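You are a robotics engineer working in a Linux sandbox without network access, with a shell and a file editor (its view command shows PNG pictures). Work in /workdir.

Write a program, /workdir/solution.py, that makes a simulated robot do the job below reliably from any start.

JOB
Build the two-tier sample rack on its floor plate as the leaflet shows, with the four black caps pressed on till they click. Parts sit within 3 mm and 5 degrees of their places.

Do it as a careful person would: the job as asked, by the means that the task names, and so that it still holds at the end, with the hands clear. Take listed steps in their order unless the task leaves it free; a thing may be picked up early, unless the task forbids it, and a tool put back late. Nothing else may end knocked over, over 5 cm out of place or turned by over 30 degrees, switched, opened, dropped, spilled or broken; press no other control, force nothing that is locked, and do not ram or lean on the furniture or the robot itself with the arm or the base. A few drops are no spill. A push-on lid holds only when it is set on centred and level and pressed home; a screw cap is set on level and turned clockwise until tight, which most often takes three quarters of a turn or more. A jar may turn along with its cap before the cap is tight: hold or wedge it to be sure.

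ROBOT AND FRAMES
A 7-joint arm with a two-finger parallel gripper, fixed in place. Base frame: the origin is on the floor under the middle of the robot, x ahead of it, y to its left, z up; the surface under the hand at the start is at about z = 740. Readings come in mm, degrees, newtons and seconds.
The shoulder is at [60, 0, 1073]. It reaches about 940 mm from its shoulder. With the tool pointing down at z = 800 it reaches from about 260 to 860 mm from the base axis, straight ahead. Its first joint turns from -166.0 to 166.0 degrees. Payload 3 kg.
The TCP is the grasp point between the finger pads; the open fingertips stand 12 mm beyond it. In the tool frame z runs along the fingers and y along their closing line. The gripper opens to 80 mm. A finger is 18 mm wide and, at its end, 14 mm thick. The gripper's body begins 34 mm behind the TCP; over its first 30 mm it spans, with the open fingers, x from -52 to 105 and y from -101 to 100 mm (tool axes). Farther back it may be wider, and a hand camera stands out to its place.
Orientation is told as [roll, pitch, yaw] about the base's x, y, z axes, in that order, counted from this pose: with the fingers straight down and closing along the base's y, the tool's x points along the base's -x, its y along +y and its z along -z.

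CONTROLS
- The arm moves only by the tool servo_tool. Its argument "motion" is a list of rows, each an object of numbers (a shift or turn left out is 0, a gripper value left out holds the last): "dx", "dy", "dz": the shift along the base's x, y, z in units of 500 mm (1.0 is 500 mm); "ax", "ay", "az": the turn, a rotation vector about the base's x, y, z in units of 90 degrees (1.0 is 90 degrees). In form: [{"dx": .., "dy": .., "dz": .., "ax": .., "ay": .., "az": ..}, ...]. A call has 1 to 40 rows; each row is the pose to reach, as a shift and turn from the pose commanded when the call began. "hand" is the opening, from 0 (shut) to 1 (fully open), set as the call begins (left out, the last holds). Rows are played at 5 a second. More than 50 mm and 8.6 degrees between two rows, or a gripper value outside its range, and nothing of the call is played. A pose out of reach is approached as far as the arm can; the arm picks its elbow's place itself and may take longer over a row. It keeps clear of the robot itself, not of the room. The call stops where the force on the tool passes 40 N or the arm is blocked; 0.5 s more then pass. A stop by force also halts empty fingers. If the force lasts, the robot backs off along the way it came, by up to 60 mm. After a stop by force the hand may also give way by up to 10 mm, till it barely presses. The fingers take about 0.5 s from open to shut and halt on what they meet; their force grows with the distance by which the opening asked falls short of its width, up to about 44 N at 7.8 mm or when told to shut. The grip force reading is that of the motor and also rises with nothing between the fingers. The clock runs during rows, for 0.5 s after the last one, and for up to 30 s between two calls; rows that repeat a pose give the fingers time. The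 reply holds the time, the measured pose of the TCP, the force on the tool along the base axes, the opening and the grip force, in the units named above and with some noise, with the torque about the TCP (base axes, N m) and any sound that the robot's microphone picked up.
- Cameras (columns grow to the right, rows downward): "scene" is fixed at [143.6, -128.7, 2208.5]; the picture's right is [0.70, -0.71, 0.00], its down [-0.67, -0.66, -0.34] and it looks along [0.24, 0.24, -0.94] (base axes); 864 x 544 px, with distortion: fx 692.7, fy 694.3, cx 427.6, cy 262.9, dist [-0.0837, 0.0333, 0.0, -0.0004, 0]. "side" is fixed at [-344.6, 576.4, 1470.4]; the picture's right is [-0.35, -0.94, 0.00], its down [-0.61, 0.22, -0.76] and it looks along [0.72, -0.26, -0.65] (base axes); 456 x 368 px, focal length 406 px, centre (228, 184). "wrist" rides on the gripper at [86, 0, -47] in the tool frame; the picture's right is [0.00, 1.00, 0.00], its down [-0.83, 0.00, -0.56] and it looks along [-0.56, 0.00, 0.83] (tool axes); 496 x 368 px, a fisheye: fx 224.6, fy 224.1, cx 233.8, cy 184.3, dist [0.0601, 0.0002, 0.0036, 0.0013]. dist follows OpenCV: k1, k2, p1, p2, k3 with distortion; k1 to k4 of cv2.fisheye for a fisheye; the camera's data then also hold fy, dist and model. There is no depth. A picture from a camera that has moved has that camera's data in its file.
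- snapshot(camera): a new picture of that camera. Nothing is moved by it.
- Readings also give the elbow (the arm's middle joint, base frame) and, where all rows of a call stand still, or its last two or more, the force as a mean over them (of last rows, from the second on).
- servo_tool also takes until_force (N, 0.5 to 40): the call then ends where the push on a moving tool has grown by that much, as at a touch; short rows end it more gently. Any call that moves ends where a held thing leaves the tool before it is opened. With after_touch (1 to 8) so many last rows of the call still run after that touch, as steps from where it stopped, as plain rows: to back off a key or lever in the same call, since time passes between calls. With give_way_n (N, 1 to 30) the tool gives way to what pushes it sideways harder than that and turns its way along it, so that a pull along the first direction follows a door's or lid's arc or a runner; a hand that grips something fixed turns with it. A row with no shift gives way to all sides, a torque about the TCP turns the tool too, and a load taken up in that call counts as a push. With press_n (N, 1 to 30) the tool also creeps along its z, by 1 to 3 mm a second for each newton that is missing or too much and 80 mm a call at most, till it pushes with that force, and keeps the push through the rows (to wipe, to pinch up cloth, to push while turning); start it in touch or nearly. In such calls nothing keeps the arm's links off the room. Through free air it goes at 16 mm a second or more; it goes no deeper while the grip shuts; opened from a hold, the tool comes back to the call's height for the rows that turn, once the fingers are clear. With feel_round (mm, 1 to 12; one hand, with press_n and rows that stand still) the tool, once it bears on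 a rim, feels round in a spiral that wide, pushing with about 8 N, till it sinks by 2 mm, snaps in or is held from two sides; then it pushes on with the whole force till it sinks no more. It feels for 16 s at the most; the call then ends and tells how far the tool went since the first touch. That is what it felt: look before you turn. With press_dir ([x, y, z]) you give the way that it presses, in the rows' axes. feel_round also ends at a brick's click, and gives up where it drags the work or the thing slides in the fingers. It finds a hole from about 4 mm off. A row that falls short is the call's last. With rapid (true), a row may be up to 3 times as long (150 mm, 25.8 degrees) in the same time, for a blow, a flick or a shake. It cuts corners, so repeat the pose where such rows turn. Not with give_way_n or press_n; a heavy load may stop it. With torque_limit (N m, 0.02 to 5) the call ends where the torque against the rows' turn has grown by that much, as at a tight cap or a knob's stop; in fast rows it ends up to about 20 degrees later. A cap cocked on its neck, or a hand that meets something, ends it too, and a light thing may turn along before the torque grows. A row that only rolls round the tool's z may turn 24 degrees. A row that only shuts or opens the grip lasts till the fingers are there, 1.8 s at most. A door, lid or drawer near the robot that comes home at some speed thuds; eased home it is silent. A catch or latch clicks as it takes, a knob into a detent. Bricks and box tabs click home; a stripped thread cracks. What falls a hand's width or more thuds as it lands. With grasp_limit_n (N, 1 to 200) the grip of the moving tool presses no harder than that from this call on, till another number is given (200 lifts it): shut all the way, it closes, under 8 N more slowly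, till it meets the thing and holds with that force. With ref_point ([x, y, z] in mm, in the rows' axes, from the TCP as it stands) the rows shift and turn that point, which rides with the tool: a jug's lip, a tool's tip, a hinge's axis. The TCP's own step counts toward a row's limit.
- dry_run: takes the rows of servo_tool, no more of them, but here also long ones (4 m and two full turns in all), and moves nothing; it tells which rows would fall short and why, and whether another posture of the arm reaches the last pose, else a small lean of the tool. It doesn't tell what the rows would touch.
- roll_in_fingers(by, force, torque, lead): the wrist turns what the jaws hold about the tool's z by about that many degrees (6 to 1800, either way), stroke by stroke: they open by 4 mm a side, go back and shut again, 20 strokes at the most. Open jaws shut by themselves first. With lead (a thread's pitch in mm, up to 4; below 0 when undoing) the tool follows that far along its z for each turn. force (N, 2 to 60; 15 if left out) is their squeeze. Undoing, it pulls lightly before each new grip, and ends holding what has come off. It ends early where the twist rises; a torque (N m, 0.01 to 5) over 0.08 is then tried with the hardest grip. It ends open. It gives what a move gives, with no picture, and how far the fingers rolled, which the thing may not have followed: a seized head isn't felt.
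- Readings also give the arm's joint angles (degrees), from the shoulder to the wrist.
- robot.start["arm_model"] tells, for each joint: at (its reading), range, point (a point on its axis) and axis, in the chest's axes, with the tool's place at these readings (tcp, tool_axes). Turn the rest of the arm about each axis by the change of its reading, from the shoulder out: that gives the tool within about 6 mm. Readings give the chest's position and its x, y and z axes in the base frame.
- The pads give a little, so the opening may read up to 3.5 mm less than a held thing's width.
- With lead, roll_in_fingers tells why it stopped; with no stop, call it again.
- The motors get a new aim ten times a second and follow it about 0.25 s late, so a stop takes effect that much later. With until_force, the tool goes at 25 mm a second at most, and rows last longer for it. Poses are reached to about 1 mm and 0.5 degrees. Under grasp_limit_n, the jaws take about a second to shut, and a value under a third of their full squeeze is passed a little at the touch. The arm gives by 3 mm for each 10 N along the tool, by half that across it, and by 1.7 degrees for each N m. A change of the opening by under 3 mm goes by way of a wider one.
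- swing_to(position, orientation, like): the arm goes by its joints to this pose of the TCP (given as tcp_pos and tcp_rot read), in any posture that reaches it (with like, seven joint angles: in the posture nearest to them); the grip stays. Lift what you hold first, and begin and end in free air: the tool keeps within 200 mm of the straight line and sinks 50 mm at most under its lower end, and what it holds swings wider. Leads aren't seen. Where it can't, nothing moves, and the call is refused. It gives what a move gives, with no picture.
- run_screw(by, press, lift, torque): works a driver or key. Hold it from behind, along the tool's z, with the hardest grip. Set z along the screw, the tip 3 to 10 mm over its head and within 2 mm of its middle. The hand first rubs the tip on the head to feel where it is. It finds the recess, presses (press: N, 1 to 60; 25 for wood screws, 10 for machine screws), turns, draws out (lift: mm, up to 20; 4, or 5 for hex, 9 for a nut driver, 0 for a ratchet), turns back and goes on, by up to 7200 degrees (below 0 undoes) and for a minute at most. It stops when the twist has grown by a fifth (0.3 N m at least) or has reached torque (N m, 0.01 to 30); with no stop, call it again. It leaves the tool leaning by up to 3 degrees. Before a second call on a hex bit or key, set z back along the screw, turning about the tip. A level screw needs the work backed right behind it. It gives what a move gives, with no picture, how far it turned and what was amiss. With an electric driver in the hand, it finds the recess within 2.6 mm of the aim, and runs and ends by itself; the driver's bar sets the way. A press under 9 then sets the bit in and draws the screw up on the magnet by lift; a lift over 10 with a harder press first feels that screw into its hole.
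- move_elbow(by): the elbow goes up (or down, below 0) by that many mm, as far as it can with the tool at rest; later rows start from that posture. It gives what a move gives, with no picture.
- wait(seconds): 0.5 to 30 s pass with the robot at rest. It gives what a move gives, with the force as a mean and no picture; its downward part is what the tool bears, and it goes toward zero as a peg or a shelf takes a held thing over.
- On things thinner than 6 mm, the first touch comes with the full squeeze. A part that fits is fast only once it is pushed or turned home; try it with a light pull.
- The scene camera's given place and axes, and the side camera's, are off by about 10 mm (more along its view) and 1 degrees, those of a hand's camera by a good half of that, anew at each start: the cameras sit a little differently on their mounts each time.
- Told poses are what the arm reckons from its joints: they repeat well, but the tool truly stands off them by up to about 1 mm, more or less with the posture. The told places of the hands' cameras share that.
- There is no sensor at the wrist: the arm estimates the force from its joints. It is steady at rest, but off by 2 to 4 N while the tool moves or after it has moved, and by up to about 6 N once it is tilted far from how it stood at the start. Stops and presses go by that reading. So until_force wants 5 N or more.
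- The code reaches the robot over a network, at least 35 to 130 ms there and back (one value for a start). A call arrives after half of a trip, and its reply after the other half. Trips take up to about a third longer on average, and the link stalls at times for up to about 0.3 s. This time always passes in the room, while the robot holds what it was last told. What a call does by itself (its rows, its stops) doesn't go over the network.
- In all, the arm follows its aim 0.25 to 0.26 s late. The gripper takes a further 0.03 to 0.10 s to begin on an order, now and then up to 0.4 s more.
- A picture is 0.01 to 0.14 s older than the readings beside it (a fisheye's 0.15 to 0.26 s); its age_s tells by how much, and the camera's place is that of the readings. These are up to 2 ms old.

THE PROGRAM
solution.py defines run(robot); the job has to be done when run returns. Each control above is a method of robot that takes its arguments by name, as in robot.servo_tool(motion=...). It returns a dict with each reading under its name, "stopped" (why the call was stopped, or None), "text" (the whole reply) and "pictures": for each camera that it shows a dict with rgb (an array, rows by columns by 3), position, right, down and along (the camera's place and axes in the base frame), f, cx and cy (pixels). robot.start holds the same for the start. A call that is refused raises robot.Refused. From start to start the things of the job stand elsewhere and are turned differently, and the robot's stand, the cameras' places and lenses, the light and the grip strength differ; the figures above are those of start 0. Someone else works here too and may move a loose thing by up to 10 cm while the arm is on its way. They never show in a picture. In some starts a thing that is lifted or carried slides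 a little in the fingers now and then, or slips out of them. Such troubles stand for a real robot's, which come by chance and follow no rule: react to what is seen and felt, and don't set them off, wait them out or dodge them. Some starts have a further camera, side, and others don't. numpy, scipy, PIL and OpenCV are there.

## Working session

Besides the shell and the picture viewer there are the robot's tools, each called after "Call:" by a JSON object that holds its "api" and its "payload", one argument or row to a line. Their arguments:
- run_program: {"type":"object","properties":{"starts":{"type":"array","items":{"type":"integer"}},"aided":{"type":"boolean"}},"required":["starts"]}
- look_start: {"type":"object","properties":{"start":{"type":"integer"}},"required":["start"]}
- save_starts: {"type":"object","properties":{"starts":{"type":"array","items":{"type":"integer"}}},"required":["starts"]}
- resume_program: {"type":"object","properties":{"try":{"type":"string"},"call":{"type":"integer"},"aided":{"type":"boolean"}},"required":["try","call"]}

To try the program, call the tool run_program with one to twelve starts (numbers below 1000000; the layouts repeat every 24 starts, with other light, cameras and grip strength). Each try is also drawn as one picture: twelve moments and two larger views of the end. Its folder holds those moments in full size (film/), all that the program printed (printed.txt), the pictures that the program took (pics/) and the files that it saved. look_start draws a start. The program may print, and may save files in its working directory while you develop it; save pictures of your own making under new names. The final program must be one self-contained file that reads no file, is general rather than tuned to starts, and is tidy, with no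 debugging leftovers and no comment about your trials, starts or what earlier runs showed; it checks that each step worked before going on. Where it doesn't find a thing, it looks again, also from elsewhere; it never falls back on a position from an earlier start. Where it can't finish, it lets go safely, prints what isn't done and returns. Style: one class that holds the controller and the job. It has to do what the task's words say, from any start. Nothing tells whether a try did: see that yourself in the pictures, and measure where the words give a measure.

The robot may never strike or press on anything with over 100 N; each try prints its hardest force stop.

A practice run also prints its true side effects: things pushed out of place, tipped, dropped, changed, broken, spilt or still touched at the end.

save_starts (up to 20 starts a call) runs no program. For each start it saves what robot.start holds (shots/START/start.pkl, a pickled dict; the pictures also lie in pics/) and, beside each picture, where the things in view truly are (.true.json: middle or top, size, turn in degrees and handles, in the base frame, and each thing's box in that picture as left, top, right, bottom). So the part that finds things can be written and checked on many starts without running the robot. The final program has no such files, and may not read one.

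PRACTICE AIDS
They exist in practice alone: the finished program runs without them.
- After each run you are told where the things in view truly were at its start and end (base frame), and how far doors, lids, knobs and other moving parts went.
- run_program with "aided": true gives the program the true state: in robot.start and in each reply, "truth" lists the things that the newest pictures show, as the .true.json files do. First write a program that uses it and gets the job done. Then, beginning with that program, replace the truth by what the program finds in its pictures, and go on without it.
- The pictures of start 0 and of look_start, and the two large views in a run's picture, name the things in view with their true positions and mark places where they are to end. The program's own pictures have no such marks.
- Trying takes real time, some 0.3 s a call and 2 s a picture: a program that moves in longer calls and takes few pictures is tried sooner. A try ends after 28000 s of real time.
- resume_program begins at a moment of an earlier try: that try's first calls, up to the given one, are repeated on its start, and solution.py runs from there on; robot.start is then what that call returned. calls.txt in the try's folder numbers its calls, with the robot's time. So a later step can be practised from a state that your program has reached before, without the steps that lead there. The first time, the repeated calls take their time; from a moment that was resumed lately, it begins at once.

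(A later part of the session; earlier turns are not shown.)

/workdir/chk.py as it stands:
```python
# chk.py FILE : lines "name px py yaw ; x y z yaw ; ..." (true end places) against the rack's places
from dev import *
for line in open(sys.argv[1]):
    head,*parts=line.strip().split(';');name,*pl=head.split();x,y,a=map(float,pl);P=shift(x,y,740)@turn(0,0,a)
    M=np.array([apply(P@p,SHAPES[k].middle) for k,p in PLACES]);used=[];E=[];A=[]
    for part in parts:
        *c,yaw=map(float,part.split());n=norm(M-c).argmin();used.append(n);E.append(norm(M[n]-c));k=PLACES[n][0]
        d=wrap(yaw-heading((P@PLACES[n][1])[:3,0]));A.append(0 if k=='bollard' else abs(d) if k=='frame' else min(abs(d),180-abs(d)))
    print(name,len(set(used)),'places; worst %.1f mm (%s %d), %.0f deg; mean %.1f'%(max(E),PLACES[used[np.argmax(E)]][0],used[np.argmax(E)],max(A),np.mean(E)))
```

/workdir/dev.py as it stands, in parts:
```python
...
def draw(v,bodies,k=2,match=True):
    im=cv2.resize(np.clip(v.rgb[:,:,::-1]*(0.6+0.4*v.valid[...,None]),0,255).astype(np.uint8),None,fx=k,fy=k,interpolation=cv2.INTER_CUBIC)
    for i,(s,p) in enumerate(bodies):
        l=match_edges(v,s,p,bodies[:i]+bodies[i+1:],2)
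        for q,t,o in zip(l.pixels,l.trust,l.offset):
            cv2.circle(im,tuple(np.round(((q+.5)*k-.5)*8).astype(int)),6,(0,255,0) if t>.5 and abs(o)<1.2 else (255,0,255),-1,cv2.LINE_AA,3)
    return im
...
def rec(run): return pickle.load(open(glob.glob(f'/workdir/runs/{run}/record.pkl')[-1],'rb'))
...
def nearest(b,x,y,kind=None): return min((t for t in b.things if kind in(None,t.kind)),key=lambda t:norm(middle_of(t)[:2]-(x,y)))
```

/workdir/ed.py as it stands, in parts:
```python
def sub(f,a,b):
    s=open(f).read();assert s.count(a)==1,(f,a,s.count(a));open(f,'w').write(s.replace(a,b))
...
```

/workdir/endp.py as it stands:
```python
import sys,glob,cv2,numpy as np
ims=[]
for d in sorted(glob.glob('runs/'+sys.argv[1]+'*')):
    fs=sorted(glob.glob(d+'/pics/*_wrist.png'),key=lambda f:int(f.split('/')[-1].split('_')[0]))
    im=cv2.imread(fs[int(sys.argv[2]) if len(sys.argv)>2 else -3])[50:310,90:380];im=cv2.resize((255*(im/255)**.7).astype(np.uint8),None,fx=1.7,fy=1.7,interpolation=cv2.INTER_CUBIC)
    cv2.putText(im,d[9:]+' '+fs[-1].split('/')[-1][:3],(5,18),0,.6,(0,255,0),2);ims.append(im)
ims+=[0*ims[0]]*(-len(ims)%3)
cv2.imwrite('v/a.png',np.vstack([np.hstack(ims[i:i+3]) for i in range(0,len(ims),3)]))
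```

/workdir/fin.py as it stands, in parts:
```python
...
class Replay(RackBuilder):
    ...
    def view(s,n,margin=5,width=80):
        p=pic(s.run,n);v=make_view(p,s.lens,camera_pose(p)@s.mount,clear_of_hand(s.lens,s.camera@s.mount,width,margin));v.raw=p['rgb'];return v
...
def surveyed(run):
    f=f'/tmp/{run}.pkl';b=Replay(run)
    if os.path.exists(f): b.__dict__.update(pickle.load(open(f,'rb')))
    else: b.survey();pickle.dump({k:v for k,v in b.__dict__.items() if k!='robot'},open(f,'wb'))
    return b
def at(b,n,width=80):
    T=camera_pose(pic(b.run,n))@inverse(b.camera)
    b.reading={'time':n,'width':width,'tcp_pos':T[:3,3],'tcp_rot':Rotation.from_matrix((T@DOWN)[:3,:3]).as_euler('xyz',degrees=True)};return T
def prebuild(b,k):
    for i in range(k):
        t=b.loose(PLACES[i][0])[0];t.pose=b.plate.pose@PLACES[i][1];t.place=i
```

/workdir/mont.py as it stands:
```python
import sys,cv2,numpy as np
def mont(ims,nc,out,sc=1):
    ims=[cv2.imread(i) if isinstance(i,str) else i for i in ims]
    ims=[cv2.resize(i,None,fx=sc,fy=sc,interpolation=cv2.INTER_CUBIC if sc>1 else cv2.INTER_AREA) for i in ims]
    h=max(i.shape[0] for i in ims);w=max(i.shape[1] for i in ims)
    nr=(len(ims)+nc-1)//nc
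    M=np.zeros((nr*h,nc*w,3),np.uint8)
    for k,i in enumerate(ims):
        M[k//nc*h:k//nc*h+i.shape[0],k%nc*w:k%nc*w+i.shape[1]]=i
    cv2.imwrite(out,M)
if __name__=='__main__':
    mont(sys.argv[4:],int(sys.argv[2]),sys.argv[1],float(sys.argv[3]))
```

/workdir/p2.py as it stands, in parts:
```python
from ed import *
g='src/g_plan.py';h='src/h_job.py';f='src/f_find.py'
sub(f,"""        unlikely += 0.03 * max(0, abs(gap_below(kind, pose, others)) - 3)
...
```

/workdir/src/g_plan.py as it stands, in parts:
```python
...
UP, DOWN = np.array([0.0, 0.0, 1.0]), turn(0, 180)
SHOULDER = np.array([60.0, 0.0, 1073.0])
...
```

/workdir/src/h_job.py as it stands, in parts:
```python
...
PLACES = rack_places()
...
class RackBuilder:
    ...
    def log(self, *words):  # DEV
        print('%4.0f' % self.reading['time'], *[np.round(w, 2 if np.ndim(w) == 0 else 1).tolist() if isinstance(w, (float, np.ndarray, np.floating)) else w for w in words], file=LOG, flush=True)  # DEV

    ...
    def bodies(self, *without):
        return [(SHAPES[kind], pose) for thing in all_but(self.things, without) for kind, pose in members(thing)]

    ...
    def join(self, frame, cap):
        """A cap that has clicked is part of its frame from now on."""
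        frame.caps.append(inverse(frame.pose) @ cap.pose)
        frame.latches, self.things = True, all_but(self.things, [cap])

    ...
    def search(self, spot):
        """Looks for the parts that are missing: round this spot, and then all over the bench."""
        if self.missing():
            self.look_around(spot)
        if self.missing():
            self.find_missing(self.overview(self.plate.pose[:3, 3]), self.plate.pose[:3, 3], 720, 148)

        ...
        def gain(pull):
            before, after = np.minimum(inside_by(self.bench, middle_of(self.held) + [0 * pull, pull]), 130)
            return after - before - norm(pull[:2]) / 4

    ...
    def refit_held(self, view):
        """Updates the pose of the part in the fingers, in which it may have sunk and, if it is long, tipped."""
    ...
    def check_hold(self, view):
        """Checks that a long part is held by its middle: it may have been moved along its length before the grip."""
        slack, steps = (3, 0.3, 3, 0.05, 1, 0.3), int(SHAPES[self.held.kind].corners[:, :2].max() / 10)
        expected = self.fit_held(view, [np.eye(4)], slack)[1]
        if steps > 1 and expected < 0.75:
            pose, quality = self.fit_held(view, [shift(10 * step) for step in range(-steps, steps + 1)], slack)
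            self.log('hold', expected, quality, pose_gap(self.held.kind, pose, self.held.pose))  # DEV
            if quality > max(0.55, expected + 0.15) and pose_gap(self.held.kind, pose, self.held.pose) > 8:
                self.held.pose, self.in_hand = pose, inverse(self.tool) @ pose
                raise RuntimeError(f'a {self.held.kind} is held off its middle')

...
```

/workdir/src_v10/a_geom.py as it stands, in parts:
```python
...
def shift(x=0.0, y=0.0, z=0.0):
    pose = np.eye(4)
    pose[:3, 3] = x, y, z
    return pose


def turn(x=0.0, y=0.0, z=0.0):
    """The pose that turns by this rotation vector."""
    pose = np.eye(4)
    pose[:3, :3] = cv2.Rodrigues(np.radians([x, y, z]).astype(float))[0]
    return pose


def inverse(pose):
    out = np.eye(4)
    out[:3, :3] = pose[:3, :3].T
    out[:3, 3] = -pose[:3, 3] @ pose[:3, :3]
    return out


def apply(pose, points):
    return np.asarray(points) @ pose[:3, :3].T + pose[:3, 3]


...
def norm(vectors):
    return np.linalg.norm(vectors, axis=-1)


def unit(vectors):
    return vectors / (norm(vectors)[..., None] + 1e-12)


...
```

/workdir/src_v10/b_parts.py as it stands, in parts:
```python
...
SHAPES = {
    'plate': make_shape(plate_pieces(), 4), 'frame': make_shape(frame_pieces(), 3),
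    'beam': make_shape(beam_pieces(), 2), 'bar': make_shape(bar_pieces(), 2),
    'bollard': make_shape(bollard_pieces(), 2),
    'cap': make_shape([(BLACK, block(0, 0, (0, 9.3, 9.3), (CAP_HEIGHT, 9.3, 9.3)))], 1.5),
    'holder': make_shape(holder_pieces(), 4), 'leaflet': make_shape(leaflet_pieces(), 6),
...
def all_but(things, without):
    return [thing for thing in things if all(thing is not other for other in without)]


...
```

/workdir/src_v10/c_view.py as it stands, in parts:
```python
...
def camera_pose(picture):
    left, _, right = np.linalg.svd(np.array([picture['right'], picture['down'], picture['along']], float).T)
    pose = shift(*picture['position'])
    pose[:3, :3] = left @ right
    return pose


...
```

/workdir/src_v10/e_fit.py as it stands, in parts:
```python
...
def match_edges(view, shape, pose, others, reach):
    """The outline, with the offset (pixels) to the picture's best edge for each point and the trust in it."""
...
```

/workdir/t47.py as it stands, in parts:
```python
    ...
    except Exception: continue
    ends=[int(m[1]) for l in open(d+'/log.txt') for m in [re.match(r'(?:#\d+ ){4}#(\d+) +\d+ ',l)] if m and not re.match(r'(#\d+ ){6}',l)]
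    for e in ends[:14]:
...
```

```bash
cd /workdir; cat > t59.py <<'E'
from dev import *
import re
out={-20:[],20:[],0:[]};pl={-20:[],20:[],0:[]}
for d in sorted(glob.glob('runs/03[4-7]_start*')):
    R=rec(d[5:]);L=open(d+'/log.txt').read()
    for m in re.finditer(r'#(\d+) +\d+ in hand by .* q ([\d.]+)',L):
        r=R[int(m[1])];k,p,_=r['things'][r['held'].index(True)]
        if k=='beam' and p[2,3]>860:
            x=int(round((inverse(r['tool'])@p)[0,3]/20)*20);out.setdefault(x,[]).append(float(m[2]))
            mm=re.search(r'PLACED beam \[(.*?), (.*?),',L[m.end():m.end()+1500])
            if mm: pl.setdefault(x,[]).append(np.hypot(float(mm[1]),float(mm[2])))
for x in out: print(x,len(out[x]),np.sort(out[x])[:14],np.median(out[x]) if out[x] else 0,'placed',np.percentile(pl[x],[50,90,100]) if pl.get(x) else 0)
E
python3 t59.py; grep -h ' hold ' runs/03[4-9]*/log.txt runs/04[01]*/log.txt | cut -c1-60 | tr '\n' ';'
```

```text
 470 hold 0.58 0.58 0.16; 539 hold 0.66 0.66 1.13; 684 hold 0.69 0.69 0.63; 744 hold 0.56 0.56 1.8; 776 hold 0.72 0.72 1.08; 778 hold 0.67 0.67 0.19; 987 hold 0.74 0.74 0.52; 551 hold 0.53 0.55 1.64; 583 hold 0.5 0.5 0.73; 828 hold 0.67 0.67 0.47; 859 hold 0.54 0.55 0.39;1082 hold 0.71 0.71 3.09; 615 hold 0.75 0.75 1.9; 649 hold 0.58 0.62 3.31; 651 hold 0.74 0.75 3.39; 686 hold 0.67 0.67 1.88; 845 hold 0.6 0.6 0.01; 267 hold 0.69 0.69 0.72; 298 hold 0.7 0.7 0.26; 473 hold 0.57 0.57 1.06; 475 hold 0.57 0.57 1.91; 399 hold 0.72 0.72 0.45; 437 hold 0.74 0.75 0.2; 671 hold 0.69 0.69 0.24; 782 hold 0.71 0.71 0.12;1055 hold 0.75 0.75 0.88;1089 hold 0.56 0.58 7.1;1091 hold 0.63 0.63 1.29; 367 hold 0.69 0.69 3.63; 404 hold 0.74 0.74 0.8; 630 hold 0.7 0.71 0.79; 658 hold 0.7 0.7 0.69; 778 hold 0.68 0.68 0.85; 410 hold 0.61 0.61 1.34; 445 hold 0.58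 0.59 0.46; 660 hold 0.63 0.64 0.22; 807 hold 0.59 0.6 4.04; 809 hold 0.59 0.59 4.68; 898 hold 0.73 0.73 0.85; 929 hold 0.75 0.75 0.5; 958 hold 0.59 0.59 1.95; 432 hold 0.68 0.7 1.07; 492 hold 0.72 0.76 1.36; 787 hold 0.67 0.68 0.78; 851 hold 0.73 0.73 0.12;1041 hold 0.73 0.73 1.96; 401 hold 0.62 0.63 0.42; 477 hold 0.7 0.7 0.26; 656 hold 0.6 0.6 0.81; 716 hold 0.68 0.68 0.5; 718 hold 0.68 0.68 0.66; 840 hold 0.62 0.62 0.68; 318 hold 0.65 0.66 0.63; 345 hold 0.57 0.58 0.93; 474 hold 0.71 0.71 1.88; 538 hold 0.73 0.73 2.53; 568 hold 0.6 0.6 0.55; 596 hold 0.64 0.66 0.1; 751 hold 0.33 0.65 6.6; 780 hold 0.48 0.48 2.59; 810 hold 0.45 0.45 2.72; 296 hold 0.62 0.64 0.96; 399 hold 0.6 0.61 1.4; 400 hold 0.54 0.54 1.12; 615 hold 0.74 0.75 2.08; 617 hold 0.58 0.63 4.59; 619 hold 0.62 0.69 4.09; 648 hold 0.7 0.7 0.19; 789 hold 0.64 0.64 1.79; 819 hold 0.69 0.73 1.66; 313 hold 0.68 0.69 1.97; 340 hold 0.67 0.68 0.34; 530 hold 0.71 0.72 0.42; 558 hold 0.69 0.7 0.27; 719 hold 0.7 0.7 1.95; 302 hold 0.67 0.67 0.11; 333 hold 0.66 0.66 0.3; 520 hold 0.6 0.61 3.38; 522 hold 0.67 0.68 1.96; 524 hold 0.63 0.63 1.8; 564 hold 0.72 0.72 4.69; 568 hold 0.67 0.69 2.01; 781 hold 0.56 0.56 2.39; 521 hold 0.69 0.69 1.32; 563 hold 0.62 0.62 0.52; 797 hold 0.74 0.74 1.3; 898 hold 0.75 0.75 0.47; 935 hold 0.67 0.67 0.19; 325 hold 0.56 0.6 0.45; 327 hold 0.55 0.6 0.78; 395 hold 0.67 0.67 0.75; 594 hold 0.69 0.7 1.14; 633 hold 0.72 0.72 0.46; 754 hold 0.67 0.67 1.23; 381 hold 0.66 0.66 0.76; 417 hold 0.67 0.67 0.42; 652 hold 0.67 0.68 0.2; 682 hold 0.73 0.74 0.5; 456 hold 0.67 0.67 0.55; 520 hold 0.69 0.69 3.73; 524 hold 0.71 0.71 4.11; 750 hold 0.68 0.69 2.19; 783 hold 0.7 0.7 0.8; 922 hold 0.7 0.7 1.88; 956 hold 0.69 0.69 0.91; 364 hold 0.67 0.67 1.39; 395 hold 0.47 0.47 1.52; 397 hold 0.52 0.52 1.19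; 458 hold 0.74 0.88 9.97; 585 hold 0.61 0.61 0.73; 617 hold 0.69 0.69 0.73; 295 hold 0.46 0.46 0.91; 502 hold 0.61 0.61 1.29; 680 hold 0.75 0.75 0.2; 995 hold 0.58 0.58 1.51; 997 hold 0.55 0.55 2.68;1029 hold 0.68 0.68 0.34;1306 hold 0.65 0.65 0.56; 457 hold 0.65 0.65 0.19; 487 hold 0.66 0.66 0.44; 763 hold 0.6 0.61 0.89;1202 hold 0.64 0.64 0.53;1230 hold 0.63 0.63 0.86;1324 hold 0.72 0.72 0.67;1353 hold 0.65 0.65 1.09; 558 hold 0.64 0.64 0.07; 596 hold 0.64 0.64 0.48;1086 hold 0.73 0.73 1.38;1122 hold 0.69 0.7 0.46; 708 hold 0.64 0.65 0.38; 671 hold 0.72 0.72 1.72; 704 hold 0.56 0.56 1.25; 897 hold 0.64 0.64 0.63; 899 hold 0.68 0.68 1.63; 934 hold 0.5 0.5 1.36;1084 hold 0.74 0.74 2.78; 351 hold 0.7 0.72 1.46; 379 hold 0.57 0.6 1.06; 752 hold 0.72 0.72 1.63; 853 hold 0.73 0.73 1.25; 881 hold 0.69 0.69 1.23;1066 hold 0.62 0.62 0.39;1100 hold 0.65 0.65 1.55;1102 hold 0.69 0.69 0.8;1208 hold 0.67 0.67 2.14;1270 hold 0.74 0.74 0.67;1052 hold 0.67 0.67 1.02;1082 hold 0.7 0.7 0.1; 603 hold 0.59 0.59 0.65; 768 hold 0.64 0.64 1.82;1328 hold 0.64 0.65 0.31;1520 hold 0.68 0.68 2.68;1522 hold 0.68 0.68 0.8;1616 hold 0.71 0.71 1.55; 621 hold 0.56 0.57 0.68;1144 hold 0.71 0.71 2.45;1453 hold 0.69 0.69 1.17;1587 hold 0.73 0.73 1.75;1872 hold 0.52 0.55 1.0;1905 hold 0.65 0.65 0.49;2247 hold 0.58 0.58 0.28;2249 hold 0.55 0.55 0.66;2259 hold 0.51 0.51 0.08;2286 hold 0.55 0.55 0.56;2288 hold 0.51 0.51 0.26;2367 hold 0.7 0.7 1.83;2377 hold 0.65 0.65 1.84;2403 hold 0.68 0.68 1.38;2404 hold 0.59 0.6 9.37; 738 hold 0.54 0.54 1.91; 774 hold 0.55 0.55 1.88;1192 hold 0.66 0.67 1.34;1224 hold 0.57 0.58 0.48;1665 hold 0.61 0.61 1.44; 642 hold 0.7 0.71 0.31; 836 hold 0.55 0.56 0.43;1465 hold 0.69 0.7 0.21;1467 hold 0.69 0.7 0.35;1626 hold 0.65 0.65 1.16;1766 hold 0.69 0.69 3.12;1797 hold 0.61 0.61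 0.31; 574 hold 0.58 0.59 0.1; 604 hold 0.64 0.64 0.08; 875 hold 0.75 0.75 0.3;1040 hold 0.58 0.58 2.88;1042 hold 0.6 0.61 2.46;1073 hold 0.68 0.7 0.63;1075 hold 0.71 0.71 0.77; 374 hold 0.61 0.62 0.57; 412 hold 0.73 0.73 0.43;1468 hold 0.7 0.7 0.6;1653 hold 0.68 0.68 1.7;1915 hold 0.74 0.74 2.1; 367 hold 0.74 0.74 2.88; 405 hold 0.67 0.67 0.31; 809 hold 0.63 0.64 0.86; 841 hold 0.6 0.61 0.42; 938 hold 0.74 0.74 0.84;1092 hold 0.64 0.64 2.04; 439 hold 0.59 0.59 1.27; 477 hold 0.64 0.65 0.75; 832 hold 0.69 0.69 0.75; 940 hold 0.71 0.72 0.1; 942 hold 0.66 0.68 1.16;1134 hold 0.67 0.67 1.62;1210 hold 0.72 0.72 1.35;1499 hold 0.71 0.71 1.43; 434 hold 0.61 0.61 1.13; 542 hold 0.71 0.71 1.29;1012 hold 0.67 0.69 0.58;1078 hold 0.69 0.69 0.71; 488 hold 0.7 0.71 1.09; 525 hold 0.75 0.75 1.53; 889 hold 0.62 0.63 0.63;1123 hold 0.55 0.55 0.26;1573 hold 0.7 0.73 0.39;1601 hold 0.58 0.58 0.42;1603 hold 0.64 0.64 0.58;1605 hold 0.57 0.61 0.51;1701 hold 0.61 0.61 1.02;1969 hold 0.74 0.74 0.52;2051 hold 0.62 0.66 9.41; 322 hold 0.71 0.71 4.31; 324 hold 0.67 0.68 3.78; 354 hold 0.53 0.54 0.59; 988 hold 0.59 0.59 0.74; 990 hold 0.69 0.69 0.22;1021 hold 0.65 0.66 1.57;1271 hold 0.63 0.63 0.77;1303 hold 0.63 0.63 2.57; 348 hold 0.68 0.68 0.87; 409 hold 0.72 0.72 2.6;Traceback (most recent call last):
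  File "/workdir/t59.py", line 5, in <module>
    R=rec(d[5:]);L=open(d+'/log.txt').read()
  File "/workdir/dev.py", line 51, in rec
    def rec(run): return pickle.load(open(glob.glob(f'/workdir/runs/{run}/record.pkl')[-1],'rb'))
                                          ~~~~~~~~~~~~~~~~~~~~~~~~~~~~~~~~~~~~~~~~~~~~^^^^
IndexError: list index out of range
```

```bash
cd /workdir; sed -i "s#glob.glob('runs/03\[4-7\]_start\*'))#f[:-11] for f in glob.glob('runs/0[34][014-8]_start*/record.pkl') if f[5:8]>'033')#" t59.py; python3 t59.py
```

```text
-20 15 [0.65 0.69 0.71 0.72 0.73 0.74 0.75 0.78 0.8  0.81 0.82 0.86 0.87 0.91] 0.78 placed [0.36 0.92 0.99]
20 137 [0.73 0.8  0.81 0.82 0.83 0.83 0.84 0.84 0.85 0.85 0.86 0.86 0.87 0.88] 0.93 placed [0.5  1.01 1.71]
0 1 [0.91] 0.91 placed 0
40 28 [0.84 0.86 0.89 0.89 0.9  0.9  0.9  0.9  0.9  0.91 0.91 0.92 0.92 0.92] 0.925 placed [0.72 0.89 1.55]
-80 2 [0.96 0.96] 0.96 placed [0.56 0.68 0.71]
-60 9 [0.9  0.91 0.91 0.92 0.92 0.94 0.95 0.95 0.95] 0.92 placed [0.3  0.51 0.51]
60 3 [0.89 0.93 0.97] 0.93 placed [0.63 0.63 0.63]
-40 2 [0.91 0.95] 0.9299999999999999 placed [0.32 0.32 0.32]
80 1 [0.97] 0.97 placed [0.61 0.61 0.61]
```

```bash
cd /workdir; cat > t58.py <<'E'
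from fin import *
r=rec('037_start1009')[0];CAM=inverse(r['tool'])@camera_pose(r['picture'])
b=surveyed('042_start1033');b.camera=CAM
t=nearest(b,129,401,'beam');b.things=all_but(b.things,[t])+[t];prebuild(b,5);ims=[]
for n in 316,297:
  T=at(b,n,11.8);v=b.view(n,2,11.8)
  b.held=t;b.grasp=SimpleNamespace(exact=True);b.in_hand=shift(20,0,15)@DOWN;t.pose=T@b.in_hand
  b.refit_held(v);l=match_edges(v,SHAPES['beam'],t.pose,b.bodies(t),2);k=abs(unit(l.gain[:,:2])@t.pose[:2,0])>.7
  print(np.c_[apply(inverse(t.pose),l.points[k]),l.pixels[k],l.offset[k],l.trust[k],l.share[k]])
  ims.append(draw(v,[(SHAPES['beam'],t.pose)],3)[:,500:950])
cv2.imwrite('v/a.png',np.hstack(ims))
E
python3 t58.py
```

```text
 316 in hand by [0.0, -0.4, 0.3] [-0.0, 0.4, 0.2] q 0.69
[[ 99.7   -5.    18.   228.75 338.7   -2.5    0.     1.41]
 [ 99.7   -3.    18.   231.58 338.73  -2.21   0.33   1.41]
 [ 99.7   -1.    18.   234.41 338.74  -2.26   0.     1.41]
 [ 99.7    1.    18.   237.23 338.74  -2.22   0.33   1.41]
 [ 99.7    3.    18.   240.06 338.73  -2.24   0.33   1.41]
 [ 99.7    5.    18.   242.88 338.71  -2.5    0.     1.41]]
 297 in hand by [0.0, -0.3, -0.8] [-0.0, -0.6, -0.0] q 0.91
[]
```

```bash
cd /workdir; python3 - <<'E'
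from ed import *
sub('src/h_job.py','expected < 0.75:','expected < 0.65:')
E
rm -rf src_v10; cp -r src src_v10; ./build.sh final; awk 'length>120' solution.py; grep -n 'DEV\|dev_' solution.py; cp solution.py final_b.py; df -h /workdir | tail -1
```

```text
2115 solution.py
/dev/vda        252G   11G   71G  13% /
```

Call:
{"api": "run_program", "payload": {
  "starts": [1035,1036,1037,1038,1039,1040]
}}

```text
start 1035: the program ran to its end; ended at 894 s after 478 calls; force stops 0; side effects: none; picture: runs/043_start1035/film.png
truly, at the start (base frame, mm): rack floor plate middle [601.0, -109.0, 756.0], turned -94.0 degrees; end frame middle [368.0, 183.0, 800.0], turned -80.0 degrees; end frame middle [614.0, 164.0, 815.0], turned -95.0 degrees; rack beam middle [412.0, 13.0, 751.0], turned 67.0 degrees; rack beam middle [332.0, -382.0, 751.0], turned 101.0 degrees; deck bar middle [457.0, -480.0, 748.0], turned 174.0 degrees; deck bar middle [607.0, -431.0, 748.0], turned -63.0 degrees; deck bar middle [662.0, -333.0, 748.0], turned -108.0 degrees; end frame middle [642.0, 237.0, 815.0], turned -127.0 degrees; end frame middle [580.0, 386.0, 800.0], turned 129.0 degrees; rack beam middle [306.0, 19.0, 751.0], turned -101.0 degrees; rack beam middle [445.0, -240.0, 751.0], turned -103.0 degrees; deck bar middle [464.0, -384.0, 748.0], turned -83.0 degrees; deck bar middle [359.0, -531.0, 748.0], turned -114.0 degrees; deck bar middle [589.0, -551.0, 748.0], turned -88.0 degrees; guard bollard middle [440.0, 293.0, 763.0], turned -134.0 degrees
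truly, at the end (base frame, mm): rack floor plate middle [601.0, -109.0, 756.0], turned -94.0 degrees; end frame middle [602.0, -213.0, 811.0], turned 86.0 degrees; end frame middle [619.0, -6.0, 811.0], turned -94.0 degrees; rack beam middle [561.0, -106.0, 830.0], turned 85.0 degrees; rack beam middle [661.0, -113.0, 930.0], turned 86.0 degrees; deck bar middle [615.0, -52.0, 931.0], turned -94.0 degrees; deck bar middle [615.0, -52.0, 831.0], turned -94.0 degrees; deck bar middle [611.0, -110.0, 831.0], turned -95.0 degrees; end frame middle [619.0, -6.0, 911.0], turned -95.0 degrees; end frame middle [603.0, -213.0, 911.0], turned 86.0 degrees; rack beam middle [561.0, -106.0, 930.0], turned -94.0 degrees; rack beam middle [660.0, -114.0, 830.0], turned -95.0 degrees; deck bar middle [606.0, -168.0, 931.0], turned -95.0 degrees; deck bar middle [606.0, -167.0, 831.0], turned -94.0 degrees; deck bar middle [612.0, -110.0, 931.0], turned -94.0 degrees; guard bollard middle [540.0, 6.0, 774.0], turned -163.0 degrees
The rack is built.

start 1036: the program ran to its end; ended at 1062 s after 560 calls; force stops 0; side effects: none; picture: runs/043_start1036/film.png
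truly, at the start (base frame, mm): rack floor plate middle [591.0, 325.0, 756.0], turned -43.0 degrees; end frame middle [527.0, 434.0, 766.0], turned 123.0 degrees; end frame middle [505.0, 610.0, 808.0], turned -76.0 degrees; rack beam middle [391.0, 337.0, 751.0], turned -40.0 degrees; rack beam middle [523.0, 133.0, 751.0], turned 87.0 degrees; deck bar middle [800.0, 184.0, 748.0], turned 32.0 degrees; deck bar middle [651.0, -4.0, 748.0], turned -18.0 degrees; deck bar middle [758.0, 123.0, 748.0], turned 52.0 degrees; end frame middle [345.0, 552.0, 808.0], turned -118.0 degrees; end frame middle [318.0, 721.0, 800.0], turned -17.0 degrees; rack beam middle [369.0, 271.0, 751.0], turned -49.0 degrees; rack beam middle [324.0, 240.0, 751.0], turned 131.0 degrees; deck bar middle [920.0, 68.0, 748.0], turned 7.0 degrees; deck bar middle [725.0, -55.0, 748.0], turned 148.0 degrees; deck bar middle [824.0, -25.0, 748.0], turned 49.0 degrees; guard bollard middle [422.0, 398.0, 763.0], turned -130.0 degrees
truly, at the end (base frame, mm): rack floor plate middle [591.0, 325.0, 756.0], turned -43.0 degrees; end frame middle [673.0, 261.0, 811.0], turned 137.0 degrees; end frame middle [523.0, 403.0, 811.0], turned -43.0 degrees; rack beam middle [633.0, 369.0, 830.0], turned -43.0 degrees; rack beam middle [564.0, 296.0, 830.0], turned 137.0 degrees; deck bar middle [598.0, 332.0, 831.0], turned 136.0 degrees; deck bar middle [639.0, 292.0, 831.0], turned -43.0 degrees; deck bar middle [555.0, 371.0, 831.0], turned 136.0 degrees; end frame middle [673.0, 261.0, 911.0], turned 137.0 degrees; end frame middle [523.0, 403.0, 911.0], turned -43.0 degrees; rack beam middle [633.0, 368.0, 930.0], turned -43.0 degrees; rack beam middle [564.0, 295.0, 930.0], turned 136.0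 degrees; deck bar middle [557.0, 372.0, 931.0], turned -44.0 degrees; deck bar middle [597.0, 331.0, 931.0], turned 136.0 degrees; deck bar middle [638.0, 291.0, 931.0], turned 137.0 degrees; guard bollard middle [463.0, 350.0, 774.0], turned -144.0 degrees
The rack is built.

start 1037: the program ran to its end; ended at 1152 s after 545 calls; force stops 0; side effects: none; picture: runs/043_start1037/film.png
truly, at the start (base frame, mm): rack floor plate middle [528.0, 342.0, 756.0], turned 143.0 degrees; end frame middle [416.0, 541.0, 808.0], turned -101.0 degrees; end frame middle [79.0, 641.0, 800.0], turned -41.0 degrees; rack beam middle [286.0, 338.0, 751.0], turned -44.0 degrees; rack beam middle [452.0, 166.0, 751.0], turned -42.0 degrees; deck bar middle [667.0, 205.0, 748.0], turned -44.0 degrees; deck bar middle [686.0, 97.0, 748.0], turned -36.0 degrees; deck bar middle [711.0, -36.0, 748.0], turned -166.0 degrees; end frame middle [127.0, 559.0, 754.0], turned -147.0 degrees; end frame middle [222.0, 713.0, 800.0], turned 119.0 degrees; rack beam middle [263.0, 307.0, 751.0], turned -45.0 degrees; rack beam middle [413.0, 109.0, 751.0], turned 120.0 degrees; deck bar middle [599.0, -89.0, 748.0], turned 52.0 degrees; deck bar middle [584.0, 29.0, 748.0], turned -139.0 degrees; deck bar middle [865.0, 158.0, 748.0], turned -51.0 degrees; guard bollard middle [46.0, 549.0, 763.0], turned 151.0 degrees
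truly, at the end (base frame, mm): rack floor plate middle [528.0, 342.0, 756.0], turned 143.0 degrees; end frame middle [605.0, 272.0, 811.0], turned 143.0 degrees; end frame middle [439.0, 395.0, 811.0], turned -37.0 degrees; rack beam middle [493.0, 294.0, 930.0], turned -37.0 degrees; rack beam middle [492.0, 294.0, 830.0], turned -37.0 degrees; deck bar middle [521.0, 334.0, 831.0], turned -36.0 degrees; deck bar middle [569.0, 300.0, 931.0], turned -36.0 degrees; deck bar middle [522.0, 335.0, 931.0], turned 144.0 degrees; end frame middle [439.0, 396.0, 911.0], turned -37.0 degrees; end frame middle [605.0, 272.0, 911.0], turned 143.0 degrees; rack beam middle [552.0, 375.0, 930.0], turned -37.0 degrees; rack beam middle [552.0, 374.0, 830.0], turned 143.0 degrees; deck bar middle [475.0, 369.0, 831.0], turned 143.0 degrees; deck bar middle [568.0, 298.0, 831.0], turned -37.0 degrees; deck bar middle [475.0, 369.0, 931.0], turned -36.0 degrees; guard bollard middle [482.0, 464.0, 774.0], turned -10.0 degrees
The rack is built.

start 1038: the program ran to its end; ended at 966 s after 534 calls; force stops 0; side effects: none; picture: runs/043_start1038/film.png
truly, at the start (base frame, mm): rack floor plate middle [512.0, 299.0, 756.0], turned -49.0 degrees; end frame middle [421.0, 472.0, 815.0], turned -45.0 degrees; end frame middle [388.0, 561.0, 811.0], turned -42.0 degrees; rack beam middle [291.0, 250.0, 751.0], turned -46.0 degrees; rack beam middle [513.0, -3.0, 751.0], turned -43.0 degrees; deck bar middle [763.0, 229.0, 748.0], turned -16.0 degrees; deck bar middle [870.0, -106.0, 748.0], turned -125.0 degrees; deck bar middle [830.0, 191.0, 748.0], turned -53.0 degrees; end frame middle [332.0, 562.0, 816.0], turned -44.0 degrees; end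 frame middle [292.0, 689.0, 800.0], turned -71.0 degrees; rack beam middle [344.0, 136.0, 751.0], turned 135.0 degrees; rack beam middle [484.0, 131.0, 751.0], turned -49.0 degrees; deck bar middle [892.0, 26.0, 748.0], turned -110.0 degrees; deck bar middle [731.0, 100.0, 748.0], turned -99.0 degrees; deck bar middle [704.0, -45.0, 748.0], turned -7.0 degrees; guard bollard middle [214.0, 371.0, 763.0], turned 126.0 degrees
truly, at the end (base frame, mm): rack floor plate middle [512.0, 299.0, 756.0], turned -49.0 degrees; end frame middle [451.0, 384.0, 811.0], turned -48.0 degrees; end frame middle [588.0, 229.0, 811.0], turned 132.0 degrees; rack beam middle [557.0, 339.0, 830.0], turned -48.0 degrees; rack beam middle [557.0, 339.0, 930.0], turned -48.0 degrees; deck bar middle [518.0, 305.0, 831.0], turned -49.0 degrees; deck bar middle [480.0, 349.0, 931.0], turned -49.0 degrees; deck bar middle [519.0, 305.0, 931.0], turned -48.0 degrees; end frame middle [451.0, 384.0, 911.0], turned -48.0 degrees; end frame middle [587.0, 228.0, 911.0], turned 132.0 degrees; rack beam middle [482.0, 272.0, 830.0], turned 132.0 degrees; rack beam middle [481.0, 272.0, 930.0], turned -49.0 degrees; deck bar middle [558.0, 262.0, 931.0], turned -48.0 degrees; deck bar middle [480.0, 349.0, 831.0], turned -48.0 degrees; deck bar middle [557.0, 263.0, 831.0], turned -48.0 degrees; guard bollard middle [387.0, 336.0, 774.0], turned 104.0 degrees
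The rack is built.

start 1039: the program ran to its end; ended at 1128 s after 589 calls; force stops 0; side effects: none; picture: runs/043_start1039/film.png
truly, at the start (base frame, mm): rack floor plate middle [533.0, -112.0, 756.0], turned 105.0 degrees; end frame middle [428.0, 136.0, 808.0], turned -79.0 degrees; end frame middle [470.0, 408.0, 808.0], turned 23.0 degrees; rack beam middle [330.0, 22.0, 751.0], turned -96.0 degrees; rack beam middle [317.0, -283.0, 751.0], turned 89.0 degrees; deck bar middle [478.0, -344.0, 748.0], turned -176.0 degrees; deck bar middle [578.0, -606.0, 748.0], turned -58.0 degrees; deck bar middle [576.0, -362.0, 748.0], turned -170.0 degrees; end frame middle [411.0, 298.0, 808.0], turned 86.0 degrees; end frame middle [578.0, 366.0, 800.0], turned 22.0 degrees; rack beam middle [276.0, -44.0, 751.0], turned -98.0 degrees; rack beam middle [263.0, -348.0, 751.0], turned 99.0 degrees; deck bar middle [357.0, -320.0, 748.0], turned -5.0 degrees; deck bar middle [551.0, -491.0, 748.0], turned 38.0 degrees; deck bar middle [375.0, -535.0, 748.0], turned 90.0 degrees; guard bollard middle [317.0, 164.0, 763.0], turned -81.0 degrees
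truly, at the end (base frame, mm): rack floor plate middle [533.0, -112.0, 756.0], turned 105.0 degrees; end frame middle [550.0, -215.0, 811.0], turned 105.0 degrees; end frame middle [497.0, -15.0, 811.0], turned -75.0 degrees; rack beam middle [475.0, -128.0, 830.0], turned -75.0 degrees; rack beam middle [476.0, -128.0, 930.0], turned 105.0 degrees; deck bar middle [524.0, -114.0, 831.0], turned 104.0 degrees; deck bar middle [509.0, -58.0, 931.0], turned -75.0 degrees; deck bar middle [540.0, -171.0, 931.0], turned -75.0 degrees; end frame middle [551.0, -214.0, 911.0], turned 105.0 degrees; end frame middle [497.0, -15.0, 911.0], turned -75.0 degrees; rack beam middle [572.0, -102.0, 930.0], turned -75.0 degrees; rack beam middle [572.0, -102.0, 830.0], turned 105.0 degrees; deck bar middle [508.0, -59.0, 831.0], turned 105.0 degrees; deck bar middle [524.0, -114.0, 931.0], turned 105.0 degrees; deck bar middle [539.0, -170.0, 831.0], turned 105.0 degrees; guard bollard middle [630.0, -200.0, 774.0], turned -158.0 degrees
Setback: a bollard slipped out of the fingers.
Setback: the fingers missed a cap.
Setback: a frame slipped out of the fingers.
The rack is built.

start 1040: the program ran to its end; ended at 983 s after 520 calls; force stops 0; side effects: none; picture: runs/043_start1040/film.png
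truly, at the start (base frame, mm): rack floor plate middle [563.0, -186.0, 756.0], turned 90.0 degrees; end frame middle [538.0, -2.0, 815.0], turned 93.0 degrees; end frame middle [565.0, 78.0, 815.0], turned -90.0 degrees; rack beam middle [404.0, -95.0, 751.0], turned -75.0 degrees; rack beam middle [331.0, -612.0, 751.0], turned 69.0 degrees; deck bar middle [679.0, -455.0, 748.0], turned 105.0 degrees; deck bar middle [619.0, -392.0, 748.0], turned -94.0 degrees; deck bar middle [691.0, -575.0, 748.0], turned 69.0 degrees; end frame middle [405.0, 188.0, 800.0], turned 163.0 degrees; end frame middle [499.0, 259.0, 808.0], turned 43.0 degrees; rack beam middle [331.0, -180.0, 751.0], turned 90.0 degrees; rack beam middle [419.0, -397.0, 751.0], turned -26.0 degrees; deck bar middle [480.0, -505.0, 748.0], turned -84.0 degrees; deck bar middle [452.0, -559.0, 748.0], turned -89.0 degrees; deck bar middle [556.0, -624.0, 748.0], turned 83.0 degrees; guard bollard middle [688.0, 5.0, 763.0], turned -166.0 degrees
truly, at the end (base frame, mm): rack floor plate middle [563.0, -186.0, 756.0], turned 90.0 degrees; end frame middle [554.0, -289.0, 811.0], turned 90.0 degrees; end frame middle [552.0, -83.0, 811.0], turned -90.0 degrees; rack beam middle [603.0, -186.0, 930.0], turned -89.0 degrees; rack beam middle [503.0, -187.0, 930.0], turned 91.0 degrees; deck bar middle [553.0, -187.0, 831.0], turned 91.0 degrees; deck bar middle [554.0, -244.0, 831.0], turned -89.0 degrees; deck bar middle [554.0, -129.0, 931.0], turned 90.0 degrees; end frame middle [554.0, -290.0, 911.0], turned 90.0 degrees; end frame middle [552.0, -83.0, 911.0], turned -89.0 degrees; rack beam middle [504.0, -187.0, 830.0], turned 91.0 degrees; rack beam middle [602.0, -186.0, 830.0], turned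 91.0 degrees; deck bar middle [553.0, -129.0, 831.0], turned -90.0 degrees; deck bar middle [554.0, -187.0, 931.0], turned -89.0 degrees; deck bar middle [554.0, -245.0, 931.0], turned 90.0 degrees; guard bollard middle [632.0, -75.0, 774.0], turned 41.0 degrees
The rack is built.
```

```bash
cd /workdir; cat > e43.txt <<'E'
1035 601 -109 -94;602 -213 811 86;619 -6 811 -94;561 -106 830 85;661 -113 930 86;615 -52 931 -94;615 -52 831 -94;611 -110 831 -95;619 -6 911 -95;603 -213 911 86;561 -106 930 -94;660 -114 830 -95;606 -168 931 -95;606 -167 831 -94;612 -110 931 -94;540 6 774 -163
1036 591 325 -43;673 261 811 137;523 403 811 -43;633 369 830 -43;564 296 830 137;598 332 831 136;639 292 831 -43;555 371 831 136;673 261 911 137;523 403 911 -43;633 368 930 -43;564 295 930 136;557 372 931 -44;597 331 931 136;638 291 931 137;463 350 774 -144
1037 528 342 143;605 272 811 143;439 395 811 -37;493 294 930 -37;492 294 830 -37;521 334 831 -36;569 300 931 -36;522 335 931 144;439 396 911 -37;605 272 911 143;552 375 930 -37;552 374 830 143;475 369 831 143;568 298 831 -37;475 369 931 -36;482 464 774 -10
1038 512 299 -49;451 384 811 -48;588 229 811 132;557 339 830 -48;557 339 930 -48;518 305 831 -49;480 349 931 -49;519 305 931 -48;451 384 911 -48;587 228 911 132;482 272 830 132;481 272 930 -49;558 262 931 -48;480 349 831 -48;557 263 831 -48;387 336 774 104
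1039 533 -112 105;550 -215 811 105;497 -15 811 -75;475 -128 830 -75;476 -128 930 105;524 -114 831 104;509 -58 931 -75;540 -171 931 -75;551 -214 911 105;497 -15 911 -75;572 -102 930 -75;572 -102 830 105;508 -59 831 105;524 -114 931 105;539 -170 831 105;630 -200 774 -158
1040 563 -186 90;554 -289 811 90;552 -83 811 -90;603 -186 930 -89;503 -187 930 91;553 -187 831 91;554 -244 831 -89;554 -129 931 90;554 -290 911 90;552 -83 911 -89;504 -187 830 91;602 -186 830 91;553 -129 831 -90;554 -187 931 -89;554 -245 931 90;632 -75 774 41
E
python3 chk.py e43.txt; python3 endp.py 043 -3
```

```text
1035 15 places; worst 1.8 mm (frame 3), 1 deg; mean 0.9
1036 15 places; worst 2.9 mm (bar 15), 1 deg; mean 1.2
1037 15 places; worst 1.3 mm (frame 3), 1 deg; mean 0.9
1038 15 places; worst 1.7 mm (bar 6), 1 deg; mean 1.1
1039 15 places; worst 1.8 mm (bar 14), 1 deg; mean 0.9
1040 15 places; worst 1.5 mm (bar 15), 1 deg; mean 1.2
```

View /workdir/v/a.png

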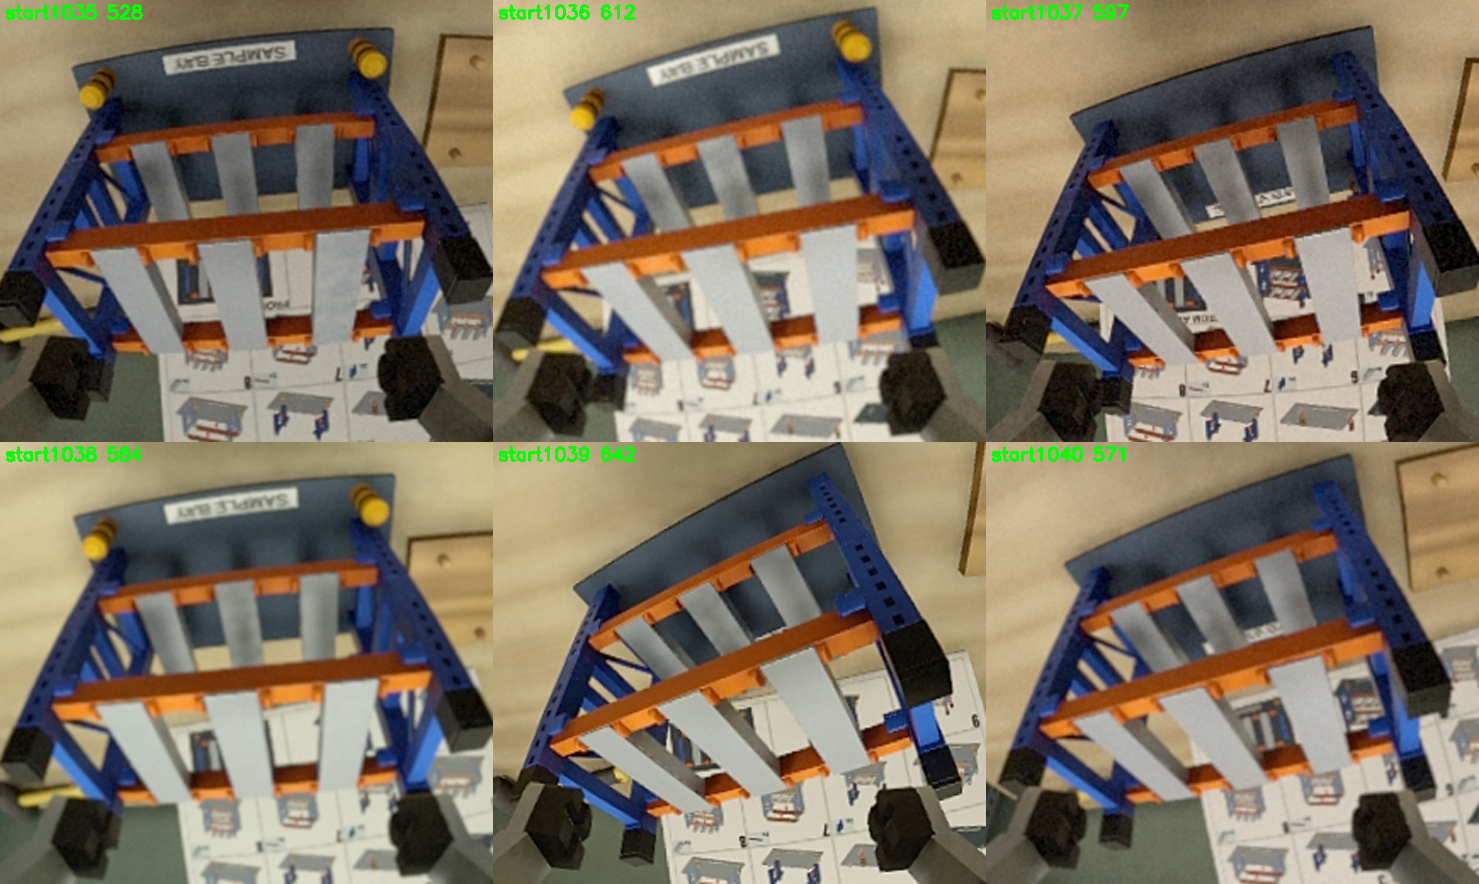

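```bash
cd /workdir; cat > chk2.py <<'E'
from dev import *
ALL={}
for f in sys.argv[1:]:
  for line in open(f):
    head,*parts=line.strip().split(';');name,*pl=head.split();x,y,a=map(float,pl);P=shift(x,y,740)@turn(0,0,a)
    M=np.array([apply(P@p,SHAPES[k].middle) for k,p in PLACES]);E={}
    for part in parts:
        *c,yaw=map(float,part.split());n=norm(M-c).argmin();E[n]=((c-M[n])@P[:3,:3])[:2]
    out=np.sign(P[:2,1]@(P[:2,3]-SHOULDER[:2]))
    for n in E: ALL.setdefault(n,[]).append(E[n]*out)
    print(name,'y(outward):',' '.join('%d:%+.1f'%(n,E[n][1]*out) for n in sorted(E)))
for n in sorted(ALL): A=np.array(ALL[n]);print(n,PLACES[n][0],len(A),'mean',A.mean(0),'sd',A.std(0),'max',norm(A).max().round(1))
E
python3 chk2.py e35.txt e36.txt e42.txt e43.txt
```

```text
64 y(outward): 1:+1.0 2:+1.0 3:+1.0 4:+1.0 5:+1.0 6:+0.0 7:+0.0 8:+0.0 9:+1.0 10:+1.0 11:+1.0 12:+1.0 13:-1.0 14:-1.0 15:+0.0
65 y(outward): 1:-0.4 2:+1.6 3:-0.6 4:+1.0 5:-0.1 6:-0.0 7:-1.0 8:-2.0 9:+0.6 10:+0.4 11:+0.1 12:-0.0 13:-1.0 14:-1.0 15:-2.0
66 y(outward): 0:-0.3 2:-0.2 3:-0.0 4:+0.1 5:-0.3 6:-0.8 7:-1.4 8:-0.9 9:-0.2 10:-0.0 11:+0.9 12:+0.4 13:+0.6 14:+0.7 15:-0.2
67 y(outward): 0:-1.5 2:-1.2 3:+0.2 4:-1.1 5:-1.0 6:-1.1 7:-0.1 8:+0.0 9:-1.2 10:+0.2 11:-1.1 12:-1.9 13:-1.0 14:-1.0 15:-1.1
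68 y(outward): 1:-0.1 2:+0.2 3:-0.2 4:-0.0 5:-0.0 6:-1.0 7:-1.0 8:+0.0 9:+0.2 10:-0.2 11:+0.0 12:-0.0 13:-2.0 14:-1.0 15:-1.0
71 y(outward): 1:+1.0 2:+0.0 3:+1.0 4:+1.0 5:+0.0 6:+0.0 7:-1.0 8:-1.0 9:+0.0 10:+0.0 11:+0.0 12:+1.0 13:+0.0 14:+0.0 15:+0.0
1001 y(outward): 1:-0.3 2:+0.6 3:-0.6 4:+1.1 5:-0.1 6:+0.0 7:-1.1 8:+0.0 9:+0.6 10:-0.7 11:+0.0 12:-0.2 13:-0.1 14:-1.0 15:-1.0
1002 y(outward): 0:-1.1 2:-0.2 3:+0.7 4:+0.1 5:-0.3 6:-0.8 7:-2.1 8:-0.9 9:-0.8 10:-0.0 11:+0.1 12:-1.0 13:-2.2 14:-2.8 15:-1.6
1029 y(outward): 0:+0.5 2:+0.7 3:-1.2 4:-0.8 5:-0.8 6:+1.2 7:+0.3 8:-0.9 9:+0.9 10:-2.2 11:-0.8 12:+0.2 13:+0.2 14:+0.3 15:-0.7
1030 y(outward): 1:+1.4 2:-0.6 3:+1.5 4:+1.3 5:+1.0 6:+0.1 7:-0.6 8:+0.8 9:+0.1 10:+1.5 11:+1.3 12:+0.3 13:+0.8 14:+0.1 15:+0.1
1031 y(outward): 1:+1.0 2:-0.0 3:-0.0 4:+1.0 5:+1.0 6:-1.0 7:+1.0 8:+0.0 9:+1.0 10:-0.0 11:+0.0 12:+1.0 13:+1.0 14:+1.0 15:+2.0
1032 y(outward): 0:+0.8 2:+0.5 3:+0.2 4:+1.1 5:+0.2 6:-0.8 7:-1.1 8:+1.1 9:-0.2 10:+0.2 11:+0.6 12:+0.2 13:-0.0 14:+0.3 15:-0.3
1033 y(outward): 0:+0.7 2:-0.1 3:-0.8 4:+0.1 5:-0.3 6:-0.8 7:-0.1 8:-0.8 9:+0.6 10:-0.1 11:+0.8 12:+0.4 13:+0.6 14:-0.8 15:-0.1
1034 y(outward): 0:-0.0 2:+0.1 3:+0.4 4:+0.3 5:+0.2 6:-0.8 7:-1.0 8:-0.7 9:-0.6 10:+0.4 11:+0.3 12:-0.5 13:-0.1 14:-1.6 15:-1.4
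1035 y(outward): 0:+1.1 2:+0.8 3:-1.7 4:-0.8 5:-0.1 6:+0.0 7:-0.0 8:-1.0 9:+0.8 10:-0.8 11:+0.1 12:-0.1 13:+1.0 14:-0.0 15:-0.9
1036 y(outward): 0:+1.0 2:+0.7 3:-0.9 4:+0.8 5:+0.4 6:-0.1 7:-0.9 8:-1.4 9:+0.7 10:-0.9 11:+0.1 12:-0.4 13:-1.5 14:+1.2 15:-2.8
1037 y(outward): 1:-0.2 2:+0.4 3:-1.2 4:+0.0 5:-0.0 6:-0.6 7:-1.1 8:-0.3 9:+0.4 10:-0.4 11:+0.6 12:+0.8 13:+0.8 14:+1.1 15:-0.3
1038 y(outward): 0:-0.1 2:-0.3 3:+1.4 4:+0.2 5:-0.4 6:-1.5 7:-1.3 8:+0.3 9:-0.3 10:+0.0 11:+0.2 12:-1.1 13:-0.8 14:-1.3 15:+0.4
1039 y(outward): 0:+0.9 2:-0.2 3:+0.3 4:-0.2 5:+0.3 6:+0.8 7:+0.8 8:-0.4 9:+1.0 10:+0.3 11:+0.8 12:+0.3 13:+0.8 14:+1.5 15:+0.8
1040 y(outward): 1:-1.0 2:+1.0 3:-1.0 4:+1.0 5:-1.0 6:+0.0 7:+1.0 8:+0.0 9:+1.0 10:-1.0 11:+0.0 12:-0.0 13:+1.0 14:+1.0 15:+1.0
0 bollard 11 mean [-0.22  0.19] sd [0.47 0.84] max 1.5
1 bollard 9 mean [-0.21  0.26] sd [0.5 0.8] max 1.5
2 frame 20 mean [0.04 0.23] sd [0.42 0.62] max 1.6
3 frame 20 mean [ 0.11 -0.08] sd [0.49 0.9 ] max 1.8
4 beam 20 mean [-0.04  0.37] sd [0.6 0.7] max 1.6
5 beam 20 mean [ 0.06 -0.02] sd [0.64 0.56] max 1.4
6 bar 20 mean [ 0.15 -0.36] sd [0.57 0.65] max 1.7
7 bar 20 mean [ 0.02 -0.53] sd [0.46 0.83] max 2.2
8 bar 20 mean [-0.22 -0.4 ] sd [0.52 0.72] max 2.0
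9 frame 20 mean [0.12 0.28] sd [0.53 0.64] max 1.5
10 frame 20 mean [-0.05 -0.11] sd [0.54 0.76] max 2.3
11 beam 20 mean [0.27 0.26] sd [0.79 0.56] max 1.6
12 beam 20 mean [-0.04  0.02] sd [0.73 0.72] max 1.9
13 bar 20 mean [-0.06 -0.15] sd [0.88 1.  ] max 2.5
14 bar 20 mean [ 0.18 -0.22] sd [0.64 1.11] max 2.8
15 bar 20 mean [ 0.03 -0.45] sd [0.47 1.06] max 2.8
```

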